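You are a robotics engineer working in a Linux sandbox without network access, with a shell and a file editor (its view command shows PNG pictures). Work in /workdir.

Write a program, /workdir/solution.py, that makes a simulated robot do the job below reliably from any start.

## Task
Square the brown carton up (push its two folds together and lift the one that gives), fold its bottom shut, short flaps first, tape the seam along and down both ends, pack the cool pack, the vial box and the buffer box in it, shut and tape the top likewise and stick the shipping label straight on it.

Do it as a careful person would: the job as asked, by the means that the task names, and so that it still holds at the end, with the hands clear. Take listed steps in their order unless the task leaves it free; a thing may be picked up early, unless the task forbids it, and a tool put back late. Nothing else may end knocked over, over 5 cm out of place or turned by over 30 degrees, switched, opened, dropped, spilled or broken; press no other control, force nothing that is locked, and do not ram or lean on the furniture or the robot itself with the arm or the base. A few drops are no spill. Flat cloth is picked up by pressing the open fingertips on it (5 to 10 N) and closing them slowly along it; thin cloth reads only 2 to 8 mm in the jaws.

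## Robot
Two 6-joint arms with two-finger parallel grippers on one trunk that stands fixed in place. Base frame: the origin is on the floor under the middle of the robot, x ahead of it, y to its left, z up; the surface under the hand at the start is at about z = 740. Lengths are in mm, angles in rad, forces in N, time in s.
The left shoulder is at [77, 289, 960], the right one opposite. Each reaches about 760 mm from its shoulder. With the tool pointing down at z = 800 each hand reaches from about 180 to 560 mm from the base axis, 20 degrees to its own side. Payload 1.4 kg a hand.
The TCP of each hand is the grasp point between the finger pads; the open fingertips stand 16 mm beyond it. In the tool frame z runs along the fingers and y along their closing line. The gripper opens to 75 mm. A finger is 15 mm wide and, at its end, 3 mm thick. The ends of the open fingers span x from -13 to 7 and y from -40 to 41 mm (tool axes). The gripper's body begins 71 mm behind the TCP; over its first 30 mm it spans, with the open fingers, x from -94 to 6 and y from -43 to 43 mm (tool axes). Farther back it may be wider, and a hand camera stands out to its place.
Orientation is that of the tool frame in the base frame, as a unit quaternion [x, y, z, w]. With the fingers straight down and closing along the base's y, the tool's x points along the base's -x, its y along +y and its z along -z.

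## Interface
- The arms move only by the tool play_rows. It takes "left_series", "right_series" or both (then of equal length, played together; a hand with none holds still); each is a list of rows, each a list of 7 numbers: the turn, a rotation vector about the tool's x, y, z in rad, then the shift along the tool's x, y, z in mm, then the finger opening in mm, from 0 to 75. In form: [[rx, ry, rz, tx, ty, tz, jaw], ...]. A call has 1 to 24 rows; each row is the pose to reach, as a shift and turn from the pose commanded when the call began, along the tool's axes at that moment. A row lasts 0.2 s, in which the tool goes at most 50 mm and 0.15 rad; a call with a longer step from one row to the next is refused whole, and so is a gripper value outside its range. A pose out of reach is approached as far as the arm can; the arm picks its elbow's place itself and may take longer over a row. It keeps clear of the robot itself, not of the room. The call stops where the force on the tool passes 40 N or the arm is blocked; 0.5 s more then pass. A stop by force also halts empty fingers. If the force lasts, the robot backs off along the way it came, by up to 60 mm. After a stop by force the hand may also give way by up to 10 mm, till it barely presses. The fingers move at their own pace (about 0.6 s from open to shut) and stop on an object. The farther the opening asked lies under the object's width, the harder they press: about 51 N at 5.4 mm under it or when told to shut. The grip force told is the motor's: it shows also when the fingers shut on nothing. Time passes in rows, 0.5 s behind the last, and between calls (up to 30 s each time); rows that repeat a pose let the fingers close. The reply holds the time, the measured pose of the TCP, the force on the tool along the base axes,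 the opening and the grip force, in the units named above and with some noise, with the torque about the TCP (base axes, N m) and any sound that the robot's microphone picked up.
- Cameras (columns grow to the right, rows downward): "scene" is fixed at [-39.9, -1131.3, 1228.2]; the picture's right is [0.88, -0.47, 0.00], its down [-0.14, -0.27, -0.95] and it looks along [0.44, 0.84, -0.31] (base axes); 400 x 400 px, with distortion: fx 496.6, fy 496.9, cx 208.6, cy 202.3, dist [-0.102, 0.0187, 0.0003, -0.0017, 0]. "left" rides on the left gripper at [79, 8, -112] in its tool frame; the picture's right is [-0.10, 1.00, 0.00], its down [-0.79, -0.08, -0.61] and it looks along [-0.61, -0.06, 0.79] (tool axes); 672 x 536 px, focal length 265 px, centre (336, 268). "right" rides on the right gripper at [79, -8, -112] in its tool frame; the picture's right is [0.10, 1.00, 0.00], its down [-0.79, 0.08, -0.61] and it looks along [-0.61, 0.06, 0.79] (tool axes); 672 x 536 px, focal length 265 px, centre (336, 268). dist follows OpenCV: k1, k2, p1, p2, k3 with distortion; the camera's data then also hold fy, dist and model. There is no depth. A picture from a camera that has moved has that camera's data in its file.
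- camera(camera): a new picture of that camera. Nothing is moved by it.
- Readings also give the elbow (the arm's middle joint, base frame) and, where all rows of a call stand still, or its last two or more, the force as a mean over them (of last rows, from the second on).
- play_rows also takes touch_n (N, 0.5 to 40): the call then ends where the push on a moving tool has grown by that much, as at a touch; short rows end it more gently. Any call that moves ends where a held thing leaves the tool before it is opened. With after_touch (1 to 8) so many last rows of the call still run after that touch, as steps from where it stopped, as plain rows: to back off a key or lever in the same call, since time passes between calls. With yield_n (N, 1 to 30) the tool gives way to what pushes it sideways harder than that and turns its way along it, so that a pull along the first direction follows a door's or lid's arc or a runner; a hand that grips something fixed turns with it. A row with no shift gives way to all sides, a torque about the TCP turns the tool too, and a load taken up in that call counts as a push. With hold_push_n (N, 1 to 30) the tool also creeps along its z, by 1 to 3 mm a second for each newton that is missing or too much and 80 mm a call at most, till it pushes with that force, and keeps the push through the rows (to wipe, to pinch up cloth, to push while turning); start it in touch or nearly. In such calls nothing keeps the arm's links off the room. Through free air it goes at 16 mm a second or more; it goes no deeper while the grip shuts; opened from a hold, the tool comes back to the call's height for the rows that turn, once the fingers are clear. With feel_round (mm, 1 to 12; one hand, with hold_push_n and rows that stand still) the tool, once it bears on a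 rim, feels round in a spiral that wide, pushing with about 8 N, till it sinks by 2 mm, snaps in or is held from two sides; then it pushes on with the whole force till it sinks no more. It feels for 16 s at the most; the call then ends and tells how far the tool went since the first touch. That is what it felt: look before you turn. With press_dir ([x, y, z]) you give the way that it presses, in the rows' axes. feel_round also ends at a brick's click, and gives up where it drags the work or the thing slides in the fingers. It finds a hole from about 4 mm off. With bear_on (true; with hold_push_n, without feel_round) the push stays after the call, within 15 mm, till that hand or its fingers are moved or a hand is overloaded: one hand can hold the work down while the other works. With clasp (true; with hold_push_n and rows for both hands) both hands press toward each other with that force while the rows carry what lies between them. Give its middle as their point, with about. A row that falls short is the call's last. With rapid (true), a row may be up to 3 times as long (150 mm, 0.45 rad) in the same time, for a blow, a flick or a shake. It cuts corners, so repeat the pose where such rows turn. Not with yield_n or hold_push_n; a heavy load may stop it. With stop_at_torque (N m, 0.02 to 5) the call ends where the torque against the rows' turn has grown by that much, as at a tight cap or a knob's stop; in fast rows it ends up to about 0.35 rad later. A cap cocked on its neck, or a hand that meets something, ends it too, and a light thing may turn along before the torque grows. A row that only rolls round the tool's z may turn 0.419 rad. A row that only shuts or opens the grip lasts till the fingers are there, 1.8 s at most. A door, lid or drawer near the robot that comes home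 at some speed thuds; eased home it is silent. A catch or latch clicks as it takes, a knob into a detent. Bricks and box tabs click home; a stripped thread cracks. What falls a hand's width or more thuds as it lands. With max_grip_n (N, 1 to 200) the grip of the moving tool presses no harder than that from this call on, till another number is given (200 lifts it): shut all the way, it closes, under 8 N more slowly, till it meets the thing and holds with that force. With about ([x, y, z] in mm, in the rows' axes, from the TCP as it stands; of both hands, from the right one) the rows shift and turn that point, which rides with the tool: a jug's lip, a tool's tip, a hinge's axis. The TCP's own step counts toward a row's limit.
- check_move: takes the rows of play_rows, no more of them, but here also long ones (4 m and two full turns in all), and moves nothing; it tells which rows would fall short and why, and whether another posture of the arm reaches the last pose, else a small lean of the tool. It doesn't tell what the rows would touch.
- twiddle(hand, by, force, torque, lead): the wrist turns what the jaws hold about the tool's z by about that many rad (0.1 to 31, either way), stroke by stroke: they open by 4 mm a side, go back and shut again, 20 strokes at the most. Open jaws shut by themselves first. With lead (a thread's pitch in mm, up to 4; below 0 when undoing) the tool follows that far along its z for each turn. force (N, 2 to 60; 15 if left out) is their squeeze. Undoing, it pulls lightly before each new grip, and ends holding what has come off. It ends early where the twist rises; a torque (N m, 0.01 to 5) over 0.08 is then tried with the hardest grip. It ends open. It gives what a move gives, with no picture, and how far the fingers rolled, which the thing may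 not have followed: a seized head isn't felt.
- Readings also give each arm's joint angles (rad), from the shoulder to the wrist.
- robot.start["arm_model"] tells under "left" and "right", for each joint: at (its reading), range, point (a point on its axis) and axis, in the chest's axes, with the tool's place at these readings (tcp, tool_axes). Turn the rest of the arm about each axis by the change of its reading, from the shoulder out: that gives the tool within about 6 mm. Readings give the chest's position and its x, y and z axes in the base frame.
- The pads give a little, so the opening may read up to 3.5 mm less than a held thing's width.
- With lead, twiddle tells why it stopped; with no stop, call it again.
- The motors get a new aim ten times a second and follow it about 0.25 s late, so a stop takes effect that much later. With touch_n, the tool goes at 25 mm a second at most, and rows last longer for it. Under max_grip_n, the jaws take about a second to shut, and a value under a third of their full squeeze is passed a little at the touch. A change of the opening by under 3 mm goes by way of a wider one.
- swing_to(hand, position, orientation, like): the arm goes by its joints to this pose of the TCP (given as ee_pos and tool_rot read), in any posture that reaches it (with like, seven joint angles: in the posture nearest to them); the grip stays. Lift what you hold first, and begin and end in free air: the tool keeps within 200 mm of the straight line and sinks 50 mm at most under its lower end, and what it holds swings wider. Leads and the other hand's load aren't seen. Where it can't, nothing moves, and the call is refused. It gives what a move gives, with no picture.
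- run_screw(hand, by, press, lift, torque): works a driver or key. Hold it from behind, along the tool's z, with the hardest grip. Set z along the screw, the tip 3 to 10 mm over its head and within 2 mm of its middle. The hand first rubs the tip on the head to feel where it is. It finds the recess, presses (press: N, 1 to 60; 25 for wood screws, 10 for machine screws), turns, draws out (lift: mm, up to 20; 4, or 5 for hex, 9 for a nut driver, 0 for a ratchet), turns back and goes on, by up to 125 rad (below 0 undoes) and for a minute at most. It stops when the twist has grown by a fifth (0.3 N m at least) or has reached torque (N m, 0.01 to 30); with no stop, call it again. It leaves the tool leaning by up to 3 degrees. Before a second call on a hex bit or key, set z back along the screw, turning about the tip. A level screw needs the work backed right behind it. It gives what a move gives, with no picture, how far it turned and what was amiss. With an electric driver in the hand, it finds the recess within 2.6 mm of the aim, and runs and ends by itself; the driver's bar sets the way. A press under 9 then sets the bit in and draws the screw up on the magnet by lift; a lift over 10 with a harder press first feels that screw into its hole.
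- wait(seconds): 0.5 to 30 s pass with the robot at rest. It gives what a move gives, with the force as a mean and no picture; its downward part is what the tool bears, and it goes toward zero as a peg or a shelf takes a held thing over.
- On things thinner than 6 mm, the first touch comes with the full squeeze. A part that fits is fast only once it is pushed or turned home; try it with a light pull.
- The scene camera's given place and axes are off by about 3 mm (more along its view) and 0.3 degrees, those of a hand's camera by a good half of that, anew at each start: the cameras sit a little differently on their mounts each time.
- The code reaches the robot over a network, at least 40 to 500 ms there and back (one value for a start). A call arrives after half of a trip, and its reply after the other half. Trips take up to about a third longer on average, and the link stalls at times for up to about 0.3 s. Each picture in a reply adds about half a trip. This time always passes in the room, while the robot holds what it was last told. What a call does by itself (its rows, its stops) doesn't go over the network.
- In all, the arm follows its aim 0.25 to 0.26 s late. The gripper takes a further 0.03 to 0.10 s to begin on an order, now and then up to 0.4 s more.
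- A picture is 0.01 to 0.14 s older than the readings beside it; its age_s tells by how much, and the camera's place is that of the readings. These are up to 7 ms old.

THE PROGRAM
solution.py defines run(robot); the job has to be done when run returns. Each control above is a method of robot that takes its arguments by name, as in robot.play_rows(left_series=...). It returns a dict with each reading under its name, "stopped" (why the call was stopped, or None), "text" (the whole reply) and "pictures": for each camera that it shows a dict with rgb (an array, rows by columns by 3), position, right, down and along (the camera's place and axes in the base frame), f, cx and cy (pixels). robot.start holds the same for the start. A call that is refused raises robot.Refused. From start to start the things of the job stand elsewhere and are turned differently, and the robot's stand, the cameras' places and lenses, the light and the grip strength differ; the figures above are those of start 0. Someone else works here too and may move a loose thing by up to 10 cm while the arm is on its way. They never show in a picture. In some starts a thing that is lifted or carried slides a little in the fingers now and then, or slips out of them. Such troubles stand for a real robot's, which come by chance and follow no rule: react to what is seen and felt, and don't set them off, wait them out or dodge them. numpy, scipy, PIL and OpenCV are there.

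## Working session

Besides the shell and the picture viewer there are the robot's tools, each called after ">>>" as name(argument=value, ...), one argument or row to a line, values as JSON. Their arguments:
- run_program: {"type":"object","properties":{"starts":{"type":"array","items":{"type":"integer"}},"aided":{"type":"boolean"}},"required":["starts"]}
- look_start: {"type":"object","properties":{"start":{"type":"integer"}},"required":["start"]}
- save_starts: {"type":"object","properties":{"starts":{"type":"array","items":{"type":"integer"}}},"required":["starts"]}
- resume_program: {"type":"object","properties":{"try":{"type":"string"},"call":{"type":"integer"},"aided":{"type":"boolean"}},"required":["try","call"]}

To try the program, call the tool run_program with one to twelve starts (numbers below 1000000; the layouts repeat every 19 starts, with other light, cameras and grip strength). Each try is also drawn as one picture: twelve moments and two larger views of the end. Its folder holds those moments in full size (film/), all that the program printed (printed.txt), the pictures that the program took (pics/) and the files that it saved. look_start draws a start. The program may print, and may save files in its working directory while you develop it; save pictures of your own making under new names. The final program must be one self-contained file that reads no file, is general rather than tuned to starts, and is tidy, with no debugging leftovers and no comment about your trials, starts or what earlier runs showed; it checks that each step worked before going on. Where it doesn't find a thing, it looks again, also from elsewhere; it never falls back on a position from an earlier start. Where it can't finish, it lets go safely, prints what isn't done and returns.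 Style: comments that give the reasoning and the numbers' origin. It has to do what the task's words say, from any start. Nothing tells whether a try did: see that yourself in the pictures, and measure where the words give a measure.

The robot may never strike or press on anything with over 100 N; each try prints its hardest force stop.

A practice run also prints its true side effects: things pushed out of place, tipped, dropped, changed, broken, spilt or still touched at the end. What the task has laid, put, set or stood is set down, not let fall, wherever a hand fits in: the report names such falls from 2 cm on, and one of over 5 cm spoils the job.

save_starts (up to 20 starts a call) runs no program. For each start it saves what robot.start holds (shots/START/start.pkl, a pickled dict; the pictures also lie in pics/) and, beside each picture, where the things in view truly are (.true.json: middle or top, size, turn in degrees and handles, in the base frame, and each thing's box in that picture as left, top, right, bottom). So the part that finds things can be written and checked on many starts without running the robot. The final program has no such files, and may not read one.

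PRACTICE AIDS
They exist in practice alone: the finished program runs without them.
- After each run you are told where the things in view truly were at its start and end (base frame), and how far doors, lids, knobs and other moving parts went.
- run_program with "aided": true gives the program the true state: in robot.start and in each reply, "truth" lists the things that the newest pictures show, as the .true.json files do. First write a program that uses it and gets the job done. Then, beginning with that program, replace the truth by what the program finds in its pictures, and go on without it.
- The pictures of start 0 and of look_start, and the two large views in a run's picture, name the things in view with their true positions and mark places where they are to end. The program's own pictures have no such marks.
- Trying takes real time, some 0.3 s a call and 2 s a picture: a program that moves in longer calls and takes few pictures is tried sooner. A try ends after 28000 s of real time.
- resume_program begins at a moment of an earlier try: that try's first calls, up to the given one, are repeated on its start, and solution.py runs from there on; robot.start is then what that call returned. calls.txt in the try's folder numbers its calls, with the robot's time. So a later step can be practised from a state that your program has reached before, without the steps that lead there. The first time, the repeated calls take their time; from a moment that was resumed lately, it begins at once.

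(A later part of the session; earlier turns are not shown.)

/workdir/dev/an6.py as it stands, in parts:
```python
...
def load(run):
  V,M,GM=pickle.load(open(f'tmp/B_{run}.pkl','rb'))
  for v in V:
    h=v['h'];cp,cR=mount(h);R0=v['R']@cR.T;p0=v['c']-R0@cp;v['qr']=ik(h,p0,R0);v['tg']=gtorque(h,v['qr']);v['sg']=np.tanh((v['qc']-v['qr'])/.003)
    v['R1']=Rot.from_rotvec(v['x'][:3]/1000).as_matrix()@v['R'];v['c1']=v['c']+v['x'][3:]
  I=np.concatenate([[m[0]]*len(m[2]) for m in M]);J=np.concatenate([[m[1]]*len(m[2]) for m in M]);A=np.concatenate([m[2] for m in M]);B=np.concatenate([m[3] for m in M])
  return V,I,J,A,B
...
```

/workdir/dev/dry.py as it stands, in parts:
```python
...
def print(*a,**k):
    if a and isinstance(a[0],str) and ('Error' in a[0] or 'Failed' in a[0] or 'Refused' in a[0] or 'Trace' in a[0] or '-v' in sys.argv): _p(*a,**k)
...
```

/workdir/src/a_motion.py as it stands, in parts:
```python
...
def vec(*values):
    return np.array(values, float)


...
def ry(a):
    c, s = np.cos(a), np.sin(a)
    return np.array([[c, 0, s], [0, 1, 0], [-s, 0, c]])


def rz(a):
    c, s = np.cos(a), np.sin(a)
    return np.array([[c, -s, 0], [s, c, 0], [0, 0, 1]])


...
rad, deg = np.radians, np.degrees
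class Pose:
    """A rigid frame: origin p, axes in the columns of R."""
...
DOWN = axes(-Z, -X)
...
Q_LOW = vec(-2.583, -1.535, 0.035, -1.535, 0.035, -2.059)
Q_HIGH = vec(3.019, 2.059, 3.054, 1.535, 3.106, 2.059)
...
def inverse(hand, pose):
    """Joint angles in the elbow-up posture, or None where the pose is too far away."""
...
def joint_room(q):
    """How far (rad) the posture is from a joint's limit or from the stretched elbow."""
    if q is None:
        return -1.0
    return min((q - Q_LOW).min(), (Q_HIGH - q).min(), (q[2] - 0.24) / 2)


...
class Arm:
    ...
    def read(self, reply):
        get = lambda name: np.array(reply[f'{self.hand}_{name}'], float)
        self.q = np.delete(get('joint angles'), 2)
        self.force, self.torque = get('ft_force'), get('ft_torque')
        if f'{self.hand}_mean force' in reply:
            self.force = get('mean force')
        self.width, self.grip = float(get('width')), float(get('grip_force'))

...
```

```bash
cd /workdir; cat dev/steps.py
```

```text
TIP=vec(-3,0,16)
def tr(b,k): return b.robot.truth['brown carton'+(' '+k if k else '')]
def lying_frame(b):
    t=tr(b,''); return Pose((*t['centre'][:2],TABLE),rz(rad(t['yaw']+90)))
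def drive(b,plans,jaws=None,**o):
    """plans: arm -> (poses, forces, at)"""
    rows={a:[] for a in plans}; bias={a:[] for a in plans}
    for a,(poses,forces,at) in plans.items():
        forces=np.broadcast_to(np.array(forces,float),(len(poses),3))
        for p,f in zip(poses,forces):
            q=a.errors.joints(p)
            if joint_room(q)<0: raise Failed(f'{a.hand} unreachable {p.p}')
            rows[a].append(q); bias[a].append(getattr(a,'b0',0)+a.effort(q,f,at))
    return b.play(rows,jaws,bias,**o)
def track(b,plans,chunk=2,gain=.6,most=8,free=None,jaws=None,lag=99,**o):
    """like drive, but between short calls adds the force that the lag shows to be missing (not along `free`)"""
    n=len(next(iter(plans.values()))[0])
    i=waits=0
    while i<n:
        part={a:(p[i:i+chunk] if not waits else [p[i:i+chunk][-1]]*len(p[i:i+chunk]),np.broadcast_to(np.array(f,float),(n,3))[i:i+chunk]+getattr(a,'fx',0),at) for a,(p,f,at) in plans.items()}
        why=drive(b,part,jaws and {a:np.broadcast_to(j,n)[i:i+chunk] for a,j in jaws.items()},**o)
        if why: return why
        worst=0
        for a,(p,f,at) in part.items():
            T=np.array([load_torque(a.hand,a.q,forward(a.hand,a.q)@at,e) for e in np.eye(3)]); C=1000*(T/STIFFNESS)@T.T
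            e=a.meant@at-a.pose@at
            if free is None: d=np.linalg.solve(C,e)
            else: U=np.linalg.svd([free])[2][1:]; d=U.T@np.linalg.solve(U@C@U.T,U@e)
            fx=getattr(a,'fx',0)+gain*d; a.fx=fx*min(1,most/np.linalg.norm(fx)); worst=max(worst,np.linalg.norm(e if free is None else U@e))
        if worst>lag and waits<3: waits+=1
        else: i+=chunk; waits=0
def both(b,lp,rp,step=30,jaws=None,**o):
    return b.play({b.left:b.left.line(lp,step),b.right:b.right.line(rp,step)},jaws,**o)
def relax(b,*arms):
    for a in arms: a.b0=np.zeros(6); a.bias=np.zeros(6); a.fx=np.zeros(3)
def leaning(F,p,side=0,back=0,spin=0,tip=TIP):
    R=ry(-rad(back))@rx(-rad(side))@rz(rad(spin))@DOWN
    return F@Pose(vec(*p)-R@tip,R)
def drag(b,G):
    L,R=b.left,b.right; F=lying_frame(b)
    def P(F,a,z):
        p=F@(0,-75+110*SIDE[a.hand],0); return leaning(Pose(),(p[0],p[1],TABLE+z),12*SIDE[a.hand],5)
    b.play({a:a.arc(P(F,a,70)) for a in (L,R)},jaws={L:0,R:0}); both(b,[P(F,L,20)],[P(F,R,20)],15); b.settle(L,R); L.b0,R.b0=L.bias.copy(),R.bias.copy()
    drive(b,{a:([P(F,a,z) for z in (14,9,8,8,8)],[(0,0,-f) for f in (0,1,3,5,5)],TIP) for a in (L,R)})
    n=int(max(F.gap(G)[0]/10,F.gap(G)[1]/.05))+2; ts=np.r_[np.linspace(0,1,n)[1:],1,1]
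    drive(b,{a:([P(F.toward(G,t),a,8) for t in ts],vec(0,0,-5)+2.5*unit(P(G,a,0).p-P(F,a,0).p),TIP) for a in (L,R)})
    drive(b,{a:([P(G,a,z) for z in (8,8,20,45,70)],[(0,0,-f) for f in (5,2,0,0,0)],TIP) for a in (L,R)}); relax(b,L,R); print('dragged',tr(b,'')['centre'],tr(b,'')['yaw'])
def square(b,peak=150):
    L,R=b.left,b.right; F=lying_frame(b)
    rp=lambda p,t=6,back=8:leaning(F,p,t,back)
    b.play({L:L.arc(leaning(F,(3,120,60),45)),R:R.arc(rp((3,-280,60)))},jaws={L:0,R:0})
    both(b,[leaning(F,(3,120,12),45)],[rp((3,-280,12))],15); b.settle(L,R)
    stop=lambda tilt=45,d=(0,0,0):leaning(F,vec(3,116,-1)+d,tilt)
    both(b,[stop()],[rp((3,-272,1))],4)
    L.b0,R.b0=L.bias.copy(),R.bias.copy()
    drive(b,{L:([stop()]*3,[(0,0,0),(0,0,-6),(0,0,-12)],TIP)})
    A=(F.inv()@(L.pose@TIP))[1]-5
    span=lambda:np.linalg.norm(L.pose@TIP-R.pose@TIP)
    def go(poses,forces,at=TIP,ltilt=45,tag=''):
        forces=np.array(forces)
        drive(b,{R:(poses,forces@F.R.T,at),L:([stop(a) for a in np.ones(len(poses))*ltilt],[F.R@(0,-.7*f[1],-12) for f in forces],TIP)})
        if tag: show(b,R,tag=tag+' th %.1f span %.1f'%(th(b),span()))
    def lifted(ls,fs,tag=''):
        c=[rx(-rad(l))@vec(0,-376,0) for l in ls]
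        go([rp(x+(3,A,1)) for x in c],[unit(-x)*f for x,f in zip(c,fs)],tag=tag)
    lifted([0]*4,[0,3,6,9]); lifted(np.linspace(0,8,8),[10]*8); lifted([8]*3,[13,16,16],'16'); last=span()
    for f in np.arange(19,35,3):
        lifted(8+vec(1.5,3,1.5,0,-1.5,0),[f]*6,str(f)); 
        if span()<last-4: break
        last=span()
    A=(F.inv()@(L.pose@TIP))[1]-5
    def fold(t): t=rad(t); return vec(3,A-220-150*np.cos(t),3.5+150*np.sin(t))
    def force(t):
        return vec(0,np.interp(t,(25,35,50,70,90,105,120,150),(13,11,8,6,4,2.5,1.5,0)),-np.interp(t,(10,25,50,70,90,105,120,150),(2,3,4,5,7,9,9,7)))
    ts=np.linspace(25,46,7); go([rp(fold(t)+(0,-6,-4)) for t in ts],[force(t) for t in ts],tag='46')
    ts=np.linspace(43,12,8); go([rp(fold(t)+(0,-6,-4)) for t in ts],[force(t)*k for t,k in zip(ts,np.linspace(.6,0,8))])
    EDGE=vec(-28,0,-2)
    at=lambda t,off=0:finger(F,fold(t)+(-3,-3-off,2),np.interp(t,(30,105,150),(20,-8,-12)),-1,tip=EDGE)
    b.move(R,rp(fold(12)+(0,-25,10))); b.move(R,at(15,22)+(0,0,15),jaw=50); b.move(R,at(15,22),at(15,6),step=8); print('rest',th(b),tr(b,'')['centre'])
    def arc(ts,k=1):
        go([at(t) for t in ts],[force(t)*s for t,s in zip(ts,np.ones(len(ts))*k)],EDGE,np.interp(ts,(70,100),(45,50)),str(ts[-1]))
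    arc([15]*4,[.2,.4,.6,.7])
    for a,c in ((17,46),(48,75),(78,108)): arc(np.arange(a,c+.1,3))
    b.play({L:L.line([stop(50,(0,25,8)),stop(50,(0,110,40)),stop(30,(0,130,130))],20)},biases={L:np.zeros(6)}); relax(b,L); print('free',th(b),tr(b,'')['centre'])
    for ts in (np.linspace(110,130,8),np.linspace(132,peak,8)):
        drive(b,{R:([at(t) for t in ts],[F.R@force(t) for t in ts],EDGE)}); show(b,R,tag='th %.1f %s'%(th(b),tr(b,'')['centre'])); print(F.inv()@(R.pose@EDGE))
    ts=np.linspace(peak,84,18); drive(b,{R:([at(t) for t in ts],[F.R@force(t)*np.interp(t,(95,peak),(0,.7)) for t in ts],EDGE)})
    relax(b,R); b.move(R,R.meant+F.R@(0,-20,20),R.meant+F.R@(0,-60,70)); print('rest',carton_truth(b))
def clasp_pose(hand,C,phi,gap=0,beta=32):
    """C: frame at the middle between the end walls, y along the box"""
    s=SIDE[hand]; back=ry(rad(phi))@vec(0,s*np.cos(rad(beta)),np.sin(rad(beta)))
    R=axes(-back,vec(0,-s,0))
    return C@Pose(vec(0,s*(113.5+gap),0)-R@(-9,0,16),R)
def quarter(b,C,C2,top=165):
    L,R=b.left,b.right; arms=(L,R)
    P=lambda C,phi,gap=0:[clasp_pose(a.hand,C,phi,gap) for a in arms]
    a0,a1=-56,34
    u=P(C+(0,0,110),a0,45); b.play({L:L.arc(u[0]),R:R.arc(u[1])},jaws={L:75,R:75})
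    u,v=P(C,a0,35),P(C,a0,10); both(b,[u[0],v[0]],[u[1],v[1]]); b.settle(L,R); L.b0,R.b0=L.bias.copy(),R.bias.copy()
    def go(seq):
        drive(b,{a:([clasp_pose(a.hand,c,phi,gap) for c,phi,gap,f in seq],[c.R@(0,-SIDE[a.hand]*f,0) for c,phi,gap,f in seq],TIP) for a in arms}); show(b,L,R)
    go([(C,a0,g,f) for g,f in ((6,0),(2,0),(0,2),(0,4),(0,6),(0,7),(0,7))])
    H=Pose((*C.p[:2],TABLE+top),C.R); H2=Pose((*C2.p[:2],TABLE+top),C2.R)
    go([(C.toward(H,t),a0,0,7) for t in np.linspace(.1,1,6)]+[(H.toward(H2,t),a0+90*t,0,7) for t in np.linspace(.05,1,16)]); print(carton_truth(b))
    go([(H2.toward(C2+(0,0,-3),t),a1,0,7) for t in np.linspace(.15,1,8)])
    go([(C2,a1,g,f) for g,f in ((0,4),(0,1),(5,0),(15,0),(35,0))]); relax(b,L,R)
    u=P(C2+(0,0,60),a1-25,60); both(b,[u[0]],[u[1]]); print(carton_truth(b))
def finger(B,p,lean,side,out=None,tip=TIP):
    """hand leaning to its side by lean, the camera outward; tip at p in frame B"""
    R=rx(-side*rad(lean))@axes(-Z,side*Y)
    return B@Pose(vec(*p)-R@tip,R)
def box_frame(b):
    l,r=vec(*tr(b,'left wall')['centre']),vec(*tr(b,'right wall')['centre']); d=l-r; return Pose((l+r)/2+(0,0,47),rz(wrap(np.arctan2(d[1],d[0])-np.pi/2,np.pi)))
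def flaps(b,end): return [tr(b,f'{k} {end} flap')['now'] for k in ('left','right','front','back')]
def short_flaps(b,B,peak,end,t0=0,hold=0,r=52):
    """B: frame in the middle of the open face at the short flaps' hinge height"""
    L,R=b.left,b.right; arms=(L,R); AT=vec(4,0,15)
    def at(a,t,off=0):
        s=SIDE[a.hand]; t=rad(t); d=3.5+off
        return finger(B,(0,s*(110-r*np.sin(t)+d*np.cos(t)),r*np.cos(t)+d*np.sin(t)),np.interp(deg(t),(100,150),(32,22)),s,tip=AT)
    def force(a,t,k):
        f=k*np.interp(t,(t0,t0+45),(.5,3)); t=rad(min(t,110)); return B.R@(0,-SIDE[a.hand]*f*np.cos(t),-f*np.sin(t))
    b.play({a:a.arc(a.eased(at(a,0,25)+(0,0,20))) for a in arms},jaws={L:30,R:30}); both(b,[at(L,t0,15)],[at(R,t0,15)],15); b.settle(L,R); L.b0,R.b0=L.bias.copy(),R.bias.copy()
    def go(ts,k=1):
        drive(b,{a:([at(a,t) for t in ts],[force(a,t,k) for t in ts],AT) for a in arms})
    for a,c in ((t0,min(peak,70)),(min(peak,70),peak)):
        if c>a: go(np.linspace(a,c,int((c-a)/5)+2))
    print('peak',flaps(b,end),end=' ')
    while hold>0: b.take(b.robot.wait(seconds=min(hold,30))); hold-=30
    go(np.linspace(peak,max(peak-70,0),12),0)
    relax(b,L,R); both(b,[L.eased(at(L,0,25)+(0,0,20))],[R.eased(at(R,0,25)+(0,0,20))]); print('rest',flaps(b,end))
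def bar_axes(az,slope,roll): return rz(rad(az))@ry(rad(slope))@rx(rad(roll))@ry(-rad(45))@axes(-Z,X)
def flap_point(s,t,r,d,y):
    t=rad(t); return vec(s*(75-r*np.sin(t)+d*np.cos(t)),y,3.7+r*np.cos(t)+d*np.sin(t))
ON=vec(-37,0,-11)
def long_flaps(b,B,end,held=False,yn=68,yf=-10):
    L,R=b.left,b.right; MID=vec(-50,0,-24); AT={L:ON,R:vec(6,10,-16)}
    st=lambda:f'{flaps(b,end)} {th(b)} {box_frame(b).p} {deg(box_frame(b).yaw):.1f}'
    def bar(z,y=0):
        Q=rz(rad(22))@rx(rad(45))@axes(-Z,Y); return B@Pose(vec(2,y+8,z)-Q@MID,Q)
    def at(a,t,off=0):
        if a is L: Q=bar_axes(np.interp(t,(65,88),(-128,-135)),np.interp(t,(45,72,88),(17,12,4)),np.interp(t,(50,80),(35,28)))
        else: Q=ry(-rad(np.interp(t,(45,72),(39,43))))@rx(rad(40))@axes(-Z,-Y)
        s=-SIDE[a.hand]; return B@Pose(flap_point(s,t,75.8,2,yn if a is L else yf)+(s*off*.3,0,off)-Q@AT[a],Q)
    def force(a,t):
        return B.R@(SIDE[a.hand]*np.interp(t,(0,12,30,50,75),(2,4.5+(a is R),3+(a is R),2,0)),0,-np.interp(t,(0,30,50,75,90),(8,8,6,6,16 if a is L else 5))-(a is R))
    def go(ts,*arms):
        track(b,{a:([at(a,t) for t in ts],[force(a,t) for t in ts],AT[a]) for a in arms},chunk=3,gain=.5,most=4,free=Z); show(b,*arms,tag=f'{ts[-1]} '+st()+str([a.fx for a in arms]))
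        if any(flaps(b,end)[2+(a is R)]<ts[-1]-25 for a in arms): raise Failed('jam')
    def touch(*arms): drive(b,{a:([at(a,0,o) for o in (8,3,0,0,0)],[force(a,0)*k*vec(k,1,1) for k in (0,.1,.4,.7,1)],AT[a]) for a in arms}); print('touch',st())
    if held:
        b.play({R:R.arc(R.eased(bar(85,-170))),L:L.arc(L.eased(at(L,0,25)+(0,90,10)))},jaws={L:0,R:0})
        both(b,[L.eased(at(L,0,22)+(0,20,0)),at(L,0,14)],[R.eased(bar(75,-30)),bar(45)],20); b.settle(L,R); L.b0,R.b0=L.bias.copy(),R.bias.copy()
        zs=np.linspace(40,-18,10); drive(b,{R:([bar(z) for z in zs],[(0,0,-f) for f in np.interp(zs,(-18,25),(9,0))],MID)}); show(b,R,tag=st())
        touch(L); go(np.linspace(2,44,13),L)
        b.play({R:R.line([bar(0),bar(12,-5),bar(16,-110),R.eased(bar(30,-190)),R.eased(bar(85,-200))],15)},biases={R:np.zeros(6)}); relax(b,R); print('bar out',st())
        b.swing(R,R.eased(at(R,0,30)+(0,-110,15))); b.move(R,R.eased(at(R,0,30)),at(R,0,14),step=20); b.settle(R); R.b0=R.bias.copy()
        touch(R); go(np.linspace(2,44,10),R)
    else:
        b.play({a:a.arc(a.eased(at(a,0,30)+(0,100*SIDE[a.hand],15))) for a in (L,R)},jaws={L:0,R:0})
        both(b,[L.eased(at(L,0,30)),at(L,0,14)],[R.eased(at(R,0,30)),at(R,0,14)],20); b.settle(L,R); L.b0,R.b0=L.bias.copy(),R.bias.copy()
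        touch(L,R); go(np.linspace(2,20,6),L,R); go(np.linspace(24,44,6),L,R)
    go(np.linspace(48,76,9),L,R); L.fx*=0; R.fx*=0
    ts=np.r_[np.linspace(78,90,6),90,90]; drive(b,{L:([at(L,t) for t in ts],[force(L,t) for t in ts],ON),R:([at(R,min(t,82)) for t in ts],(0,0,-4),AT[R])}); print(st())
    drive(b,{R:([at(R,82,o) for o in (0,5,15,30)],[(0,0,-f) for f in (2,0,0,0)],TIP)}); relax(b,R); b.move(R,R.eased(R.meant+(0,-160,40))); show(b,L,tag=st())
def gun_frame(b):
    t=b.robot.truth['red tape gun']; return Pose((*t['centre'][:2],TABLE),rz(rad(t['yaw'])))
GRIP=Pose((-76,-18,28),DOWN); NOSE=GRIP.inv()@vec(143,-52,29); RR=11.5
def gun_at(B,y,z,al,x=0):
    """tool pose with the roller's middle at (x,y,z) of frame B and the handle raised by al toward +y"""
    c,s=np.cos(rad(al)),np.sin(rad(al)); Q=np.array([[0,-c,-s],[0,-s,c],[-1,0,0]]).T@DOWN
    return B@Pose(vec(x,y,z)-Q@NOSE,Q)
def take_gun(b):
    R=b.right; G=gun_frame(b); MEMO['gun']=(G.p,G.R); P=G@GRIP
    b.swing(R,R.eased(P+(0,0,130)),jaw=60); b.move(R,P+(0,0,40)); b.settle(R); b.move(R,P,step=10); b.settle(R); b.fingers(R,0,rows=5); show(b,R,tag='grip')
    b.move(R,P+(0,0,30),step=6); b.move(R,R.eased(P+(0,0,160)),step=20); show(b,R,tag='lifted'); snap(b,'right'); print(b.robot.truth['red tape gun'])
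```

```bash
cd /workdir; cat dev/devlib.py dev/hand.py dev/mk.sh dev/chk.sh dev/lib.py dev/log.py dev/e18.py
```

```text
import pickle, os, time
np.set_printoptions(precision=1,suppress=True,linewidth=170)
class Spy:
    """logs calls"""
    def __init__(s,robot): s.r=robot; s.start=robot.start; s.Refused=robot.Refused; s.log=[]; s.n=0; s.truth={}; s.note(robot.start,'start',{})
    def note(s,r,name,k):
        for t in r.get('truth') or []: s.truth[t['name']]=t
        d=dict(r); d['pictures']={c:{a:b for a,b in p.items() if a!='rgb'} for c,p in r.get('pictures',{}).items()}; d['call']=(name,k); s.log.append(d)
    body=None; base=0
    def keep(s):
        if s.body: STATES[s.base+s.n]={h:{k:np.copy(v) for k,v in vars(a).items() if k in('aim','goal','lean','bias','jaw','b0','fx')} for h,a in s.body.arms.items()}|{'truth':dict(s.truth),'memo':dict(MEMO)}
    def __getattr__(s,name):
        def f(**k):
            s.keep(); r=getattr(s.r,name)(**k); s.n+=1; s.note(r,name,k); return r
        return f
SHOTS=[]; STATES={}; MEMO={}
def snap(b,cam,tag=''):
    r=b.robot.camera(camera=cam); p=r['pictures'][cam]
    v=dict(cam=cam,rgb=p['rgb'],f=p['f'],tag=tag,truth=r.get('truth'),raw={a:x for a,x in p.items() if a!='rgb'},tools={h:(a.pose.p,a.pose.R,a.width) for h,a in b.arms.items()})
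    P=Pose(p['position'],np.array([p['right'],p['down'],p['along']]).T)
    if cam!='scene':
        a=b.arms[cam]; u,_,w=np.linalg.svd(P.R); P.R=u@w
        q=inverse(cam,P@MOUNT[cam].inv()); v['q']=q; v['lean']=a.lean.copy(); P=a.errors.tool(q,a.lean)@a.errors.mount()
    v['c'],v['R']=P.p,P.R; SHOTS.append(v); return v
def carton_truth(b):
    T=b.robot.truth; o=[]
    for k in ('left wall','back wall','right wall'):
        if 'brown carton '+k in T: o.append('%s %.1f'%(k[0],T['brown carton '+k]['now']))
    for e in ('bottom','top'):
        o.append(e+' '+' '.join('%s%d'%(k[0],T[f'brown carton {k} {e} flap']['now']) for k in ('left','right','front','back') if f'brown carton {k} {e} flap' in T))
    for k in ('brown carton','brown carton inside'):
        if k in T: t=T[k]; o.append('%s %s y%d t%s'%(k[6:],t.get('centre',t.get('top')),t['yaw'],t.get('tilt')))
    return ' | '.join(o)
def show(b,*arms,tag=''):
    for a in arms:
        print(f"#{b.robot.base+b.robot.n} {tag} {a.hand[0]} at",a.pose.p,'off',a.pose.p-a.meant.p,'turn',deg(rotvec(a.pose.R@a.meant.R.T)),'F',a.force,'w %.1f g %.0f'%(a.width,a.grip),b.reply['stopped'] or '',*[f'{k}:{v}' for k,v in b.reply.items() if 'sound' in k or 'hear' in k])
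def begin(robot,cal='3',anchor=True,call=0,run=None):
    b=Body(Spy(robot)); b.robot.body=b; b.robot.base=call
    if run:
        S=pickle.load(open(f'/workdir/runs/{run}/states.pkl','rb'))[call]; anchor=False
        for h,a in b.arms.items(): vars(a).update(S[h]); a.jaw=float(a.jaw)
        b.robot.truth=S['truth']|b.robot.truth; MEMO.update(S['memo'])
    x=pickle.load(open(f'/workdir/tmp/cal_{cal}.pkl','rb'))
    for h in SIDE: b.arms[h].errors.x=x[h].copy()
    if anchor:
        for a in b.arms.values(): b.anchor(a)
    return b
def finish(b):
    b.robot.keep(); pickle.dump(STATES,open('states.pkl','wb')); print('last call',b.robot.base+b.robot.n)
    pickle.dump(b.robot.log,open('log.pkl','wb')); pickle.dump(SHOTS,open('shots.pkl','wb'))
def ortho(v,x0,x1,y0,y1,z,s=2,F=None):
    """picture: up = +x, left = +y (of frame F)"""
    xs=np.arange(x1,x0,-1/s);ys=np.arange(y1,y0,-1/s);A,B=np.meshgrid(xs,ys,indexing='ij')
    W=np.dstack([A,B,np.full_like(A,z)]); W=W if F is None else F@W
    P=(W-v['c'])@v['R'];uv=P[...,:2]/np.maximum(P[...,2:],1)*v['f']+[335.5,267.5]
    return cv2.remap(v['rgb'],uv.astype(np.float32),None,cv2.INTER_CUBIC)
def th(b): return b.robot.truth['brown carton left wall']['now']
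def tilted(F,p,tilt,side,tip=(-3,0,16),spin=0):
    """tool leaning to `side` (+1 left) by tilt deg, its tip at p in frame F"""
    R=rx(-side*rad(tilt))@rz(rad(spin))@DOWN
    return F@Pose(vec(*p)-R@tip,R)
def shift_item(b,name,dst,yaw2):
    L=b.left
    P=lambda p,y,z:Pose((p[0],p[1],z),rz(rad(y))@DOWN)
    for k in range(3):
        t=b.robot.truth[name]; src=t['centre']; yaw=wrap(t['yaw'],180)
        b.swing(L,P(src,yaw,860),jaw=75); snap(b,'left')
        if np.allclose(src,b.robot.truth[name]['centre'],atol=2): break
    b.move(L,P(src,yaw,800)); b.settle(L); b.move(L,P(src,yaw,764),step=12); b.fingers(L,0,rows=5,max_grip_n=25); show(b,L)
    b.move(L,P(src,yaw,840),P(dst,yaw2,840)); b.move(L,P(dst,yaw2,764),step=15); b.fingers(L,75,max_grip_n=200); b.move(L,P(dst,yaw2,860))
def hand_cloud(jaw=0):
    P=[]
    for z in np.arange(16,-67,-6.):
        k=(16-z)/82
        for x in np.linspace(-10-80*k,6,int(2+12*k)):
            for s in (-1,1):
                for y in (0,3+30*k): P.append((x,s*(jaw/2+y),z))
    for z in (-71,-85):
        for x in np.linspace(-90,6,9):
            for y in np.linspace(-50,50,9): P.append((x,y,z))
    for z in np.arange(-90,-200,-12.):
        for a in np.arange(12)*np.pi/6: P.append((-44+35*np.cos(a),35*np.sin(a),z))
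    for x in np.linspace(62,105,5):
        for y in np.linspace(-22,22,4):
            for z in np.linspace(-99,-145,5): P.append((x,y,z))
    for x in np.linspace(0,60,6):
        for y in (-12,12): P.append((x,y,-135))
    return np.array(P)
from scipy.spatial import cKDTree
def clearance(A,B,ja=0,jb=0):
    a,c=A@hand_cloud(ja),B@hand_cloud(jb); d,i=cKDTree(a).query(c); k=d.argmin(); return d[k],hand_cloud(ja)[i[k]],hand_cloud(jb)[k]
#!/bin/bash
cd /workdir; cat src/[a-y]_*.py dev/devlib.py dev/steps.py $1 > solution.py; python3 -m py_compile solution.py
#!/bin/bash
# chk.sh EXP RUN IDX : build, dry-run, rebuild
cd /workdir; dev/mk.sh $1; sed -i "s/raise Failed('jam')/pass/" solution.py; python3 dev/dry.py $2 $3 $4 2>&1 | tail -30; dev/mk.sh $1
import glob
exec(''.join(open(f).read() for f in sorted(glob.glob('/workdir/src/[a-y]_*.py')))+open('/workdir/dev/devlib.py').read())
import sys,pickle
exec(open('/workdir/dev/lib.py').read())
log=pickle.load(open(f'/workdir/runs/{sys.argv[1]}/log.pkl','rb'))
a,c=int(sys.argv[2]),int(sys.argv[3])
T={}
for i,d in enumerate(log):
    for t in d.get('truth') or []: T[t['name']]=t
    if a<=i<=c:
        w=T.get('brown carton left wall',{}).get('now'); k=T.get('brown carton',{})
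        print(i,d['call'][0][:5],'t%.0f'%d.get('t',0),*[f"{h[0]} {np.array(d[h+'_ee_pos'])} F{np.array(d[h+'_ft_force'])} w{d[h+'_width']:.0f}" for h in SIDE if h+'_ee_pos' in d],w,k.get('centre'),k.get('yaw'),k.get('tilt'),d.get('stopped') or '')
def gun_frame(b):
    t=b.robot.truth['red tape gun']; return Pose((*t['centre'][:2],TABLE),rz(rad(t['yaw'])))
def run(robot):
    b=begin(robot,'7',call=88);L,R=b.left,b.right
    try:
        snap(b,'scene'); long_flaps(b,box_frame(b),'bottom'); print('hold',b.robot.base+b.robot.n)
        P=Pose((470,-340,930),rz(rad(10))@DOWN); b.swing(R,R.eased(P),jaw=75); snap(b,'right'); G=gun_frame(b)
        for p,yaw,back in (((40,-18,130),0,0),((150,-18,90),0,10),((120,-110,80),50,30),((120,60,80),-50,30),((-40,-18,80),0,10)):
            b.swing(R,R.eased(G@Pose(p,rz(rad(yaw))@ry(-rad(back))@DOWN),.25)); snap(b,'right')
    except Exception as e: print(repr(e))
    finish(b)
```

```bash
cd /workdir; ls runs/044_start7 runs/044_start7/pics; cat dev/mont.py; cat dev/dry.py; cat tmp/r1.py; python3 -c "
import json
d=json.load(open('shots/7/pics/000_scene.true.json'))
print(json.dumps(d)[:6000])"
```

```text
runs/044_start7:
calls.txt
film
film.png
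log.pkl
pics
printed.txt
shots.pkl
solution.py
states.pkl

runs/044_start7/pics:
121_scene.json
121_scene.png
143_right.json
143_right.png
145_right.json
145_right.png
147_right.json
147_right.png
149_right.json
149_right.png
152_right.json
152_right.png
154_right.json
154_right.png
import sys
from PIL import Image, ImageDraw
import os
def mont(files,out,cols=3,scale=1.0,rot=False):
    ims=[Image.open(f).convert('RGB') for f in files]
    if rot: ims=[im.rotate(180) if 'scene' not in f else im for im,f in zip(ims,files)]
    w=int(max(i.width for i in ims)*scale);h=int(max(i.height for i in ims)*scale)
    rows=(len(ims)+cols-1)//cols
    W=Image.new('RGB',(w*cols,h*rows))
    for k,(im,f) in enumerate(zip(ims,files)):
        s=min(w/im.width,h/im.height)
        im=im.resize((int(im.width*s),int(im.height*s)),Image.LANCZOS)
        ImageDraw.Draw(im).text((4,4),os.path.basename(f),fill=(255,255,0))
        W.paste(im,((k%cols)*w,(k//cols)*h))
    W.save(out)
if __name__=='__main__':
    a=sys.argv[1:]
    mont(a[3:],a[0],int(a[1]),abs(float(a[2])),float(a[2])<0)
"""dry.py RUN [index]: plays solution.py on an ideal robot that starts from that run's logged state"""
import sys,pickle,os
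src=open('/workdir/solution.py').read(); exec(src)
log=pickle.load(open(f'/workdir/runs/{sys.argv[1]}/log.pkl','rb')); n=int(sys.argv[2]) if len(sys.argv)>2 else len(log)-1
class Fake:
    class Refused(Exception): pass
    def __init__(s):
        s.d={};T={}
        for d in log[:n+1]:
            s.d.update({k:v for k,v in d.items() if k not in('pictures','call','truth')})
            for t in d.get('truth') or []: T[t['name']]=t
        s.d['truth']=list(T.values()); s.d['stopped']=None; s.d['pictures']={}; s.start=dict(s.d); s.t=0
        s.P={h:forward(h,np.delete(s.d[h+'_joint angles'],2)) for h in SIDE}
    def put(s,h,P):
        q=inverse(h,P); assert joint_room(q)>-0.01,(h,P.p); s.P[h]=P; s.d[h+'_joint angles']=np.insert(q,2,0).tolist()
    def play_rows(s,**k):
        for h in SIDE:
            rows=k.get(h+'_series')
            if rows is None: continue
            assert 1<=len(rows)<=24; P0=last=s.P[h]
            for r in rows:
                P=P0@Pose(r[3:6],rot(r[:3])); g=last.gap(P); assert g[0]<=50 and g[1]<=.15 and 0<=r[6]<=75,(g,r); s.put(h,P); last=P
            s.d[h+'_width']=rows[-1][6]; m=len(rows)
        s.t+=.2*m+.8; return dict(s.d)
    def swing_to(s,hand,position,orientation,like=None): s.put(hand,Pose(position,Rotation.from_quat(orientation).as_matrix())); return dict(s.d)
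    def wait(s,seconds): s.t+=seconds; return dict(s.d)
    def camera(s,camera):
        C=s.P[camera]@MOUNT[camera] if camera!='scene' else Pose()
        return dict(s.d,pictures={camera:dict(rgb=np.zeros((536,672,3),np.uint8),f=265,position=C.p,right=C.R[:,0],down=C.R[:,1],along=C.R[:,2])})
os.chdir('/workdir/tmp'); show=lambda *a,**k:None; _p=print
def print(*a,**k):
    if a and isinstance(a[0],str) and ('Error' in a[0] or 'Failed' in a[0] or 'Refused' in a[0] or 'Trace' in a[0] or '-v' in sys.argv): _p(*a,**k)
f=Fake(); run(f); _p('dry ok, t=%.0f'%f.t)
exec(open('/workdir/dev/lib.py').read()); exec(open('/workdir/dev/hand.py').read()); exec(open('/workdir/dev/steps.py').read())
for z0 in (920,848):
  for bx,by,yaw in ((389,0,0),(389,0,45),(400,0,90),(430,-30,90),(400,-30,70)):
    B=Pose((bx,by,z0),rz(rad(yaw))); out=[]
    for y,z,al in ((-140,-55,95),(-125,0,90),(-110,11,70),(0,11,70),(110,11,70),(110,11,90),(195,11,70),(150,-65,70),(150,-65,95),(125,-60,35),(125,-60,60)):
        q=inverse('right',gun_at(B,y,z,al)); out.append('%5.2f'%joint_room(q))
    print(z0,bx,by,yaw,*out)
B=Pose((389,0,920)); print(inverse('right',gun_at(B,-125,0,90)),inverse('right',Pose((364,-382,900),DOWN)))
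{"time_s": 0.0, "things": [{"name": "brown carton", "centre": [415.0, 75.0, 742.0], "size": [220.0, 101.0, 4.0], "yaw": -90.0, "tilt": 0, "foot_top_z": [740.0, 743.0], "box": [202, 250, 282, 285]}, {"name": "cool pack", "centre": [554.0, 380.0, 752.0], "size": [122.0, 55.0, 24.0], "yaw": 157.0, "tilt": 0, "foot_top_z": [740.0, 764.0], "box": [83, 265, 124, 312]}, {"name": "brown carton inside", "top": [370.0, 75.0, 818.0], "size": [208.0, 138.0], "yaw": -90.0}, {"name": "vial box", "centre": [370.0, 260.0, 760.0], "size": [105.0, 52.0, 40.0], "yaw": -2.0, "tilt": 0, "foot_top_z": [740.0, 780.0], "box": [185, 269, 245, 321]}, {"name": "buffer box", "centre": [502.0, 255.0, 758.0], "size": [85.0, 46.0, 36.0], "yaw": -47.0, "tilt": 0, "foot_top_z": [740.0, 776.0], "box": [154, 249, 179, 287]}, {"name": "shipping label", "centre": [600.0, -225.0, 815.0], "size": [76.0, 114.0, 0.0], "yaw": -90.0, "tilt": 0, "foot_top_z": [814.0, 816.0]}, {"name": "brown carton back bottom flap", "centre": [326.0, -75.0, 751.0], "handles": [[296.0, -111.0, 751.0]], "moves": "turns", "axis": [0.0, -1.0, 0.0], "pivot": [364.0, -75.0, 751.0], "now": 0.0, "shut_open": [90.0, 0.0], "box": [281, 215, 350, 262]}, {"name": "brown carton left bottom flap", "centre": [330.0, 110.0, 748.0], "handles": [[300.0, 86.0, 749.0]], "moves": "turns", "axis": [0.0, -1.0, 0.03], "pivot": [368.0, 110.0, 748.0], "now": 0.0, "shut_open": [90.0, 0.0], "box": [239, 250, 307, 297]}, {"name": "brown carton back wall", "centre": [415.0, -75.0, 751.0], "moves": "turns", "axis": [-1.0, 0.0, 0.0], "pivot": [415.0, -185.0, 749.0], "now": 178.0, "shut_open": [90.0, 0.0], "box": [243, 203, 324, 250]}, {"name": "brown carton front bottom flap", "centre": [326.0, 75.0, 742.0], "handles": [[296.0, 111.0, 742.0]], "moves": "turns",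 "axis": [0.0, 1.0, 0.0], "pivot": [364.0, 75.0, 742.0], "now": 0.0, "shut_open": [90.0, 0.0], "box": [241, 250, 323, 300]}, {"name": "brown carton left wall", "centre": [415.0, 110.0, 748.0], "moves": "turns", "axis": [-1.0, 0.0, 0.0], "pivot": [415.0, 35.0, 749.0], "now": 2.0, "shut_open": [90.0, 0.0], "box": [203, 235, 278, 282]}, {"name": "brown carton back top flap", "centre": [504.0, -75.0, 751.0], "handles": [[534.0, -75.0, 751.0]], "moves": "turns", "axis": [0.0, 1.0, 0.0], "pivot": [466.0, -75.0, 751.0], "now": 0.0, "shut_open": [90.0, 0.0], "box": [219, 197, 290, 235]}, {"name": "brown carton left top flap", "centre": [500.0, 110.0, 748.0], "handles": [[530.0, 110.0, 748.0]], "moves": "turns", "axis": [0.0, 1.0, -0.03], "pivot": [462.0, 110.0, 748.0], "now": 0.0, "shut_open": [90.0, 0.0], "box": [179, 225, 243, 264]}, {"name": "brown carton front top flap", "centre": [504.0, 75.0, 742.0], "handles": [[534.0, 75.0, 742.0]], "moves": "turns", "axis": [0.0, -1.0, 0.0], "pivot": [466.0, 75.0, 742.0], "now": 0.0, "shut_open": [90.0, 0.0], "box": [178, 226, 242, 265]}, {"name": "red tape gun", "centre": [439.0, -351.0, 769.0], "size": [307.0, 125.0, 58.0], "yaw": 10.0, "tilt": 0, "foot_top_z": [740.0, 798.0], "handles": [[350.0, -384.0, 769.0]], "box": [283, 157, 363, 196]}, {"name": "label feeder", "centre": [626.0, -225.0, 777.0], "size": [120.0, 118.0, 75.0], "yaw": -90.0, "tilt": 0, "foot_top_z": [740.0, 815.0], "box": [241, 172, 276, 198]}]}
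```

View /workdir/start0/pics/000_scene.png

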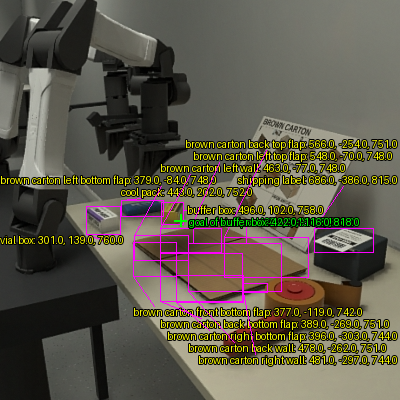

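```bash
cd /workdir; python3 dev/mont.py tmp/m.png 3 -0.9 runs/044_start7/pics/1[45]*_right.png
```

```text
(no output)
```

View /workdir/tmp/m.png

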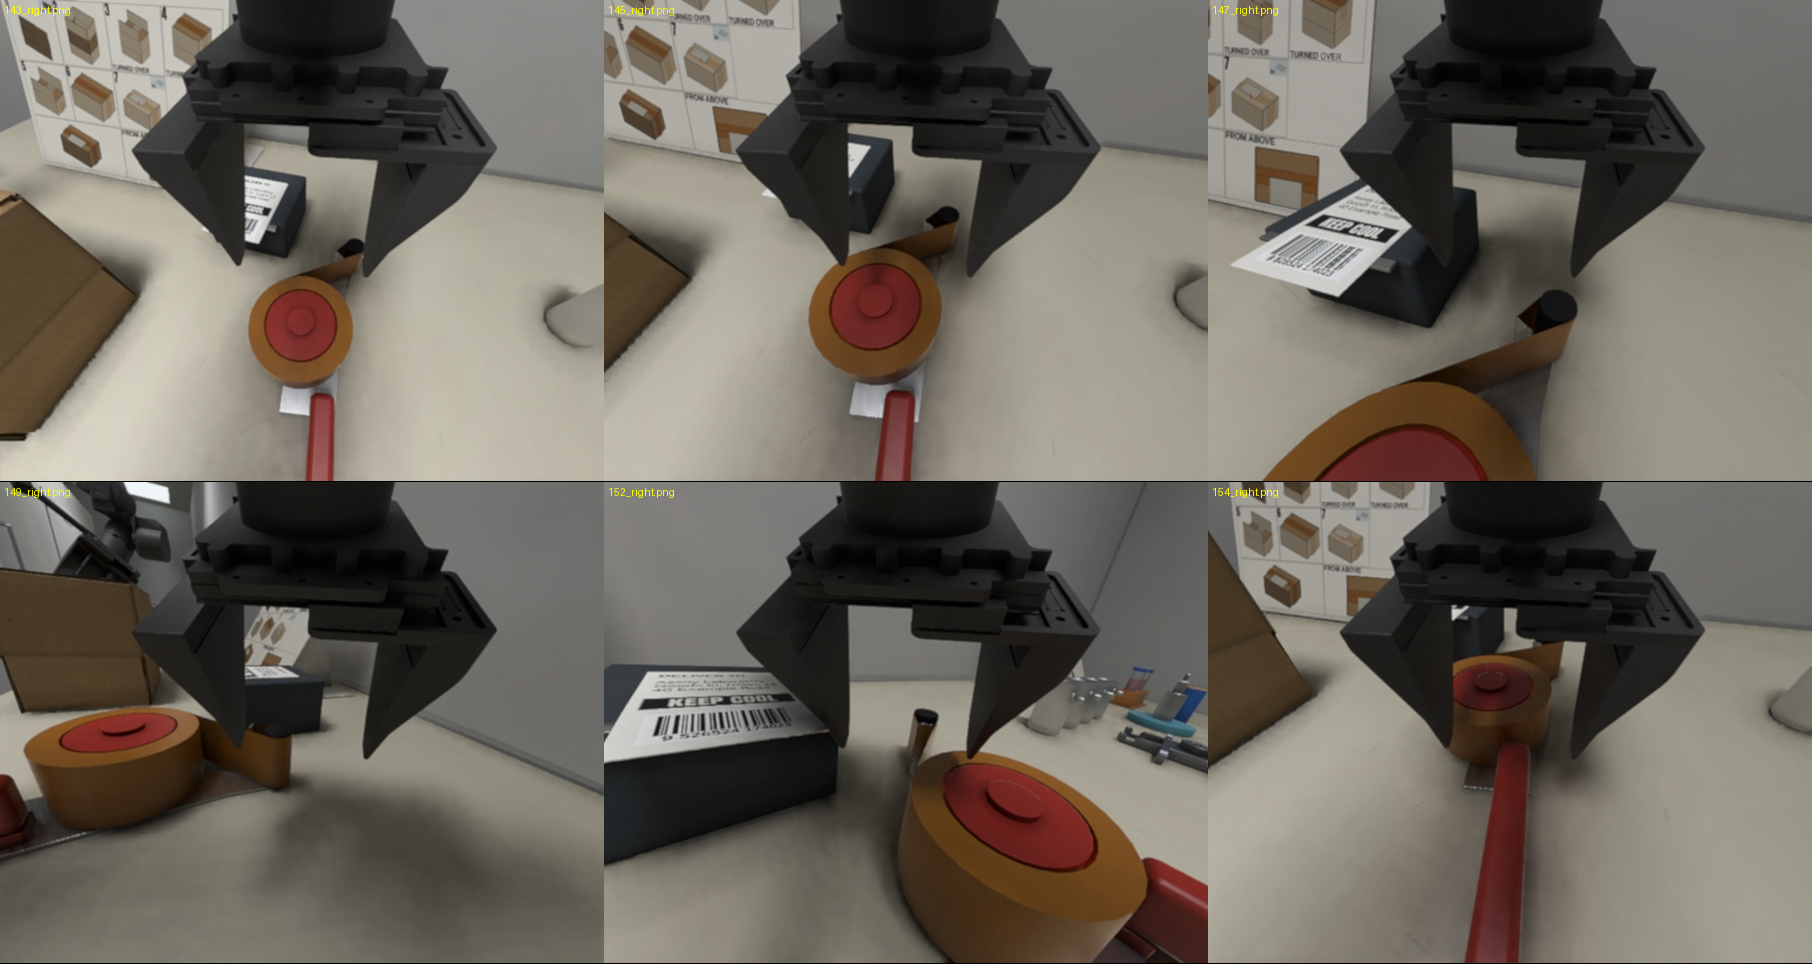

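```bash
cd /workdir; cat > tmp/r2.py <<'E'
exec(open('/workdir/dev/lib.py').read())
def grip(beta,gx): return Pose((gx,-18,26),ry(-rad(beta))@DOWN)
def gun_at(B,y,z,al,GR,x=0):
    c,s=np.cos(rad(al)),np.sin(rad(al)); Q=np.array([[0,-c,-s],[0,-s,c],[-1,0,0]]).T
    return B@Pose(vec(x,y,z)-Q@vec(143,-52,29),Q)@GR
print(grip(45,0).R[:,2])
seq=((-122,-45,85),(-122,0,85),(-110,11,60),(0,11,45),(110,11,45),(122,-10,35),(122,-65,35),(125,-65,60),(150,-50,85))
for z0 in (920,848):
 for beta in (25,45):
  for bx,by in ((389,0),(420,-80),(420,60)):
   for yaw in (45,70,90,110,135):
    B=Pose((bx,by,z0),rz(rad(yaw))); GR=grip(beta,-45); out=[]
    for y,z,al in seq:
        q=inverse('right',gun_at(B,y,z,al,GR)); r=joint_room(q)
        out.append('%5.2f%s'%(r,' ' if q is None else 'abcdef'[np.minimum(q-Q_LOW,Q_HIGH-q).argmin()]))
    print(z0,beta,bx,'%3d %3d'%(by,yaw),*out)
E
python3 tmp/r2.py
```

```text
[ 0.7  0.  -0.7]
920 25 389   0  45 -0.77f -0.77f -0.53f -0.49f -0.67f -0.54f -0.54f -0.88f -0.99f
920 25 389   0  70 -0.46f -0.46f -0.28f -0.25f -0.40f -0.27f -0.27f -0.60f -0.87f
920 25 389   0  90 -0.08f -0.08f -0.01f -0.02f -0.17f -0.08f -0.08f -0.31f -0.48f
920 25 389   0 110 -1.00  -1.00   0.40e  0.41e  0.41e  0.27c  0.06c  0.41e  0.40e
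920 25 389   0 135 -1.00  -1.00  -1.00  -0.34d -0.47d -0.40d -0.18d -0.24d -0.45d
920 25 420 -80  45 -0.63f -0.63f -0.42f -0.39f -0.57f -0.44f -0.44f -0.78f -1.07f
920 25 420 -80  70 -0.24f -0.24f -0.13f -0.14f -0.30f -0.20f -0.20f -0.47f -0.69f
920 25 420 -80  90  0.24f -1.00   0.25f  0.21f  0.07f  0.09f -0.06c  0.01f -0.01f
920 25 420 -80 110 -1.00  -1.00   0.10d  0.27e -0.02d -0.06d  0.22d  0.23d -0.04d
920 25 420 -80 135 -1.00  -1.00  -1.00  -0.71d -0.69d -0.57d -0.38d -0.47d -0.65d
920 25 420  60  45 -0.84f -0.84f -0.57f -0.49f -0.63f -0.48f -0.48f -0.85f -0.99f
920 25 420  60  70 -0.55f -0.55f -0.33f -0.26f -0.38f -0.24f -0.24f -0.59f -0.89f
920 25 420  60  90 -0.22f -1.00  -0.10f -0.07f -0.18f -0.07f -0.07f -0.34f -0.56f
920 25 420  60 110 -1.00  -1.00   0.31f  0.29f  0.22f  0.24f  0.16c  0.17f  0.16f
920 25 420  60 135 -1.00  -1.00  -1.00  -0.14d -0.28d -0.21d -0.01d -0.11d -0.46d
920 45 389   0  45 -0.68f -0.68f -0.64f -0.88f -0.92f -0.83f -0.83f -0.91f -0.86f
920 45 389   0  70 -0.28f -0.28f -0.25f -0.38f -0.69f -0.69f -0.69f -0.77f -0.84f
920 45 389   0  90  0.06f -1.00   0.05f -0.03f -0.29f -0.29f -0.29f -0.34f -0.33f
920 45 389   0 110 -1.00  -1.00   0.42f  0.40f  0.33f  0.31f  0.12c  0.34f  0.37f
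920 45 389   0 135 -1.00  -1.00  -1.00   0.32d -0.07d -0.08d  0.16d  0.12d -0.23d
920 45 420 -80  45 -0.48f -0.48f -0.46f -0.67f -1.06f -1.03f -1.03f -1.08f -1.03f
920 45 420 -80  70 -0.07f -0.07f -0.07f -0.20f -0.53f -0.56f -0.56f -0.59f -0.59f
920 45 420 -80  90 -1.00  -1.00   0.26f  0.19f -0.02f -0.08f -0.08f -0.02f  0.06f
920 45 420 -80 110 -1.00  -1.00   0.33d  0.59e  0.35d  0.30d  0.35c  0.47d  0.08d
920 45 420 -80 135 -1.00  -1.00  -1.00  -0.15d -0.41d -0.37d -0.15d -0.17d -0.42d
920 45 420  60  45 -0.77f -0.77f -0.69f -0.85f -1.02f -0.98f -0.98f -0.97f -0.87f
920 45 420  60  70 -0.38f -0.38f -0.31f -0.38f -0.62f -0.56f -0.56f -0.73f -0.86f
920 45 420  60  90 -1.00  -1.00  -0.02f -0.07f -0.26f -0.21f -0.21f -0.35f -0.41f
920 45 420  60 110 -1.00  -1.00   0.29f  0.29f  0.20f  0.20f  0.18c  0.18f  0.20f
920 45 420  60 135 -1.00  -1.00  -1.00   0.53e  0.29d  0.38e  0.38e  0.32d -0.23d
848 25 389   0  45 -0.77f -0.77f -0.53f -0.49f -0.67f -0.54f -0.54f -0.88f -0.99f
848 25 389   0  70 -0.46f -0.46f -0.28f -0.25f -0.40f -0.27f -0.27f -0.60f -0.87f
848 25 389   0  90 -0.08f -0.08f -0.01f -0.02f -0.17f -0.08f -0.29d -0.31f -0.48f
848 25 389   0 110 -1.00  -1.00   0.40e  0.41e  0.31c  0.01c -0.13c  0.36c  0.40e
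848 25 389   0 135 -1.00  -1.00  -1.00  -0.08d -0.20d -0.12d  0.09d  0.01d -0.20d
848 25 420 -80  45 -0.63f -0.63f -0.42f -0.39f -0.57f -0.44f -0.44f -0.78f -1.07f
848 25 420 -80  70 -0.24f -0.24f -0.13f -0.14f -0.30f -0.20f -0.20f -0.47f -0.69f
848 25 420 -80  90  0.24f  0.24f  0.25f  0.21f  0.07f -0.13c -1.00   0.01f -0.01f
848 25 420 -80 110 -1.00  -1.00   0.34e  0.27e  0.29e  0.28e  0.28e  0.37e  0.24d
848 25 420 -80 135 -1.00  -1.00  -1.00  -0.45d -0.43d -0.33d -0.15d -0.24d -0.41d
848 25 420  60  45 -0.84f -0.84f -0.57f -0.49f -0.63f -0.48f -0.48f -0.85f -0.99f
848 25 420  60  70 -0.55f -0.55f -0.33f -0.26f -0.38f -0.24f -0.24f -0.59f -0.89f
848 25 420  60  90 -0.22f -0.22f -0.10f -0.07f -0.18f -0.07f -0.07f -0.34f -0.56f
848 25 420  60 110 -1.00  -1.00   0.31f  0.29f  0.22f  0.12c  0.05c  0.17f  0.16f
848 25 420  60 135 -1.00  -1.00  -1.00   0.13d -0.02d  0.05d  0.25d  0.13d -0.21d
848 45 389   0  45 -0.68f -0.68f -0.64f -0.88f -0.92f -0.83f -0.83f -0.91f -0.86f
848 45 389   0  70 -0.28f -0.28f -0.25f -0.38f -0.69f -0.69f -0.69f -0.77f -0.84f
848 45 389   0  90  0.06f  0.06f  0.05f -0.03f -0.29f -0.29f -0.29f -0.34f -0.33f
848 45 389   0 110 -1.00  -1.00   0.42f  0.40f  0.33f  0.05c -0.16c  0.34f  0.37f
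848 45 389   0 135 -1.00  -1.00   0.12d  0.49e  0.22d  0.24d  0.46e  0.41d  0.05d
848 45 420 -80  45 -0.48f -0.48f -0.46f -0.67f -1.06f -1.03f -1.03f -1.08f -1.03f
848 45 420 -80  70 -0.07f -0.07f -0.07f -0.20f -0.53f -0.56f -0.56f -0.59f -0.59f
848 45 420 -80  90  0.26f -1.00   0.26f  0.19f -0.02f -0.08f -0.18c -0.02f  0.06f
848 45 420 -80 110 -1.00  -1.00   0.57d  0.59e  0.52e  0.29c  0.11c  0.55c  0.37d
848 45 420 -80 135 -1.00  -1.00  -1.00   0.13d -0.13d -0.08d  0.13d  0.10d -0.15d
848 45 420  60  45 -0.77f -0.77f -0.69f -0.85f -1.02f -0.98f -0.98f -0.97f -0.87f
848 45 420  60  70 -0.38f -0.38f -0.31f -0.38f -0.62f -0.56f -0.56f -0.73f -0.86f
848 45 420  60  90 -1.00  -1.00  -0.02f -0.07f -0.26f -0.21f -0.21f -0.35f -0.41f
848 45 420  60 110 -1.00  -1.00   0.32f  0.29f  0.20f  0.12c -0.04c  0.18f  0.20f
848 45 420  60 135 -1.00  -1.00  -1.00   0.53e  0.49e  0.38e  0.38e  0.60d  0.06d
```

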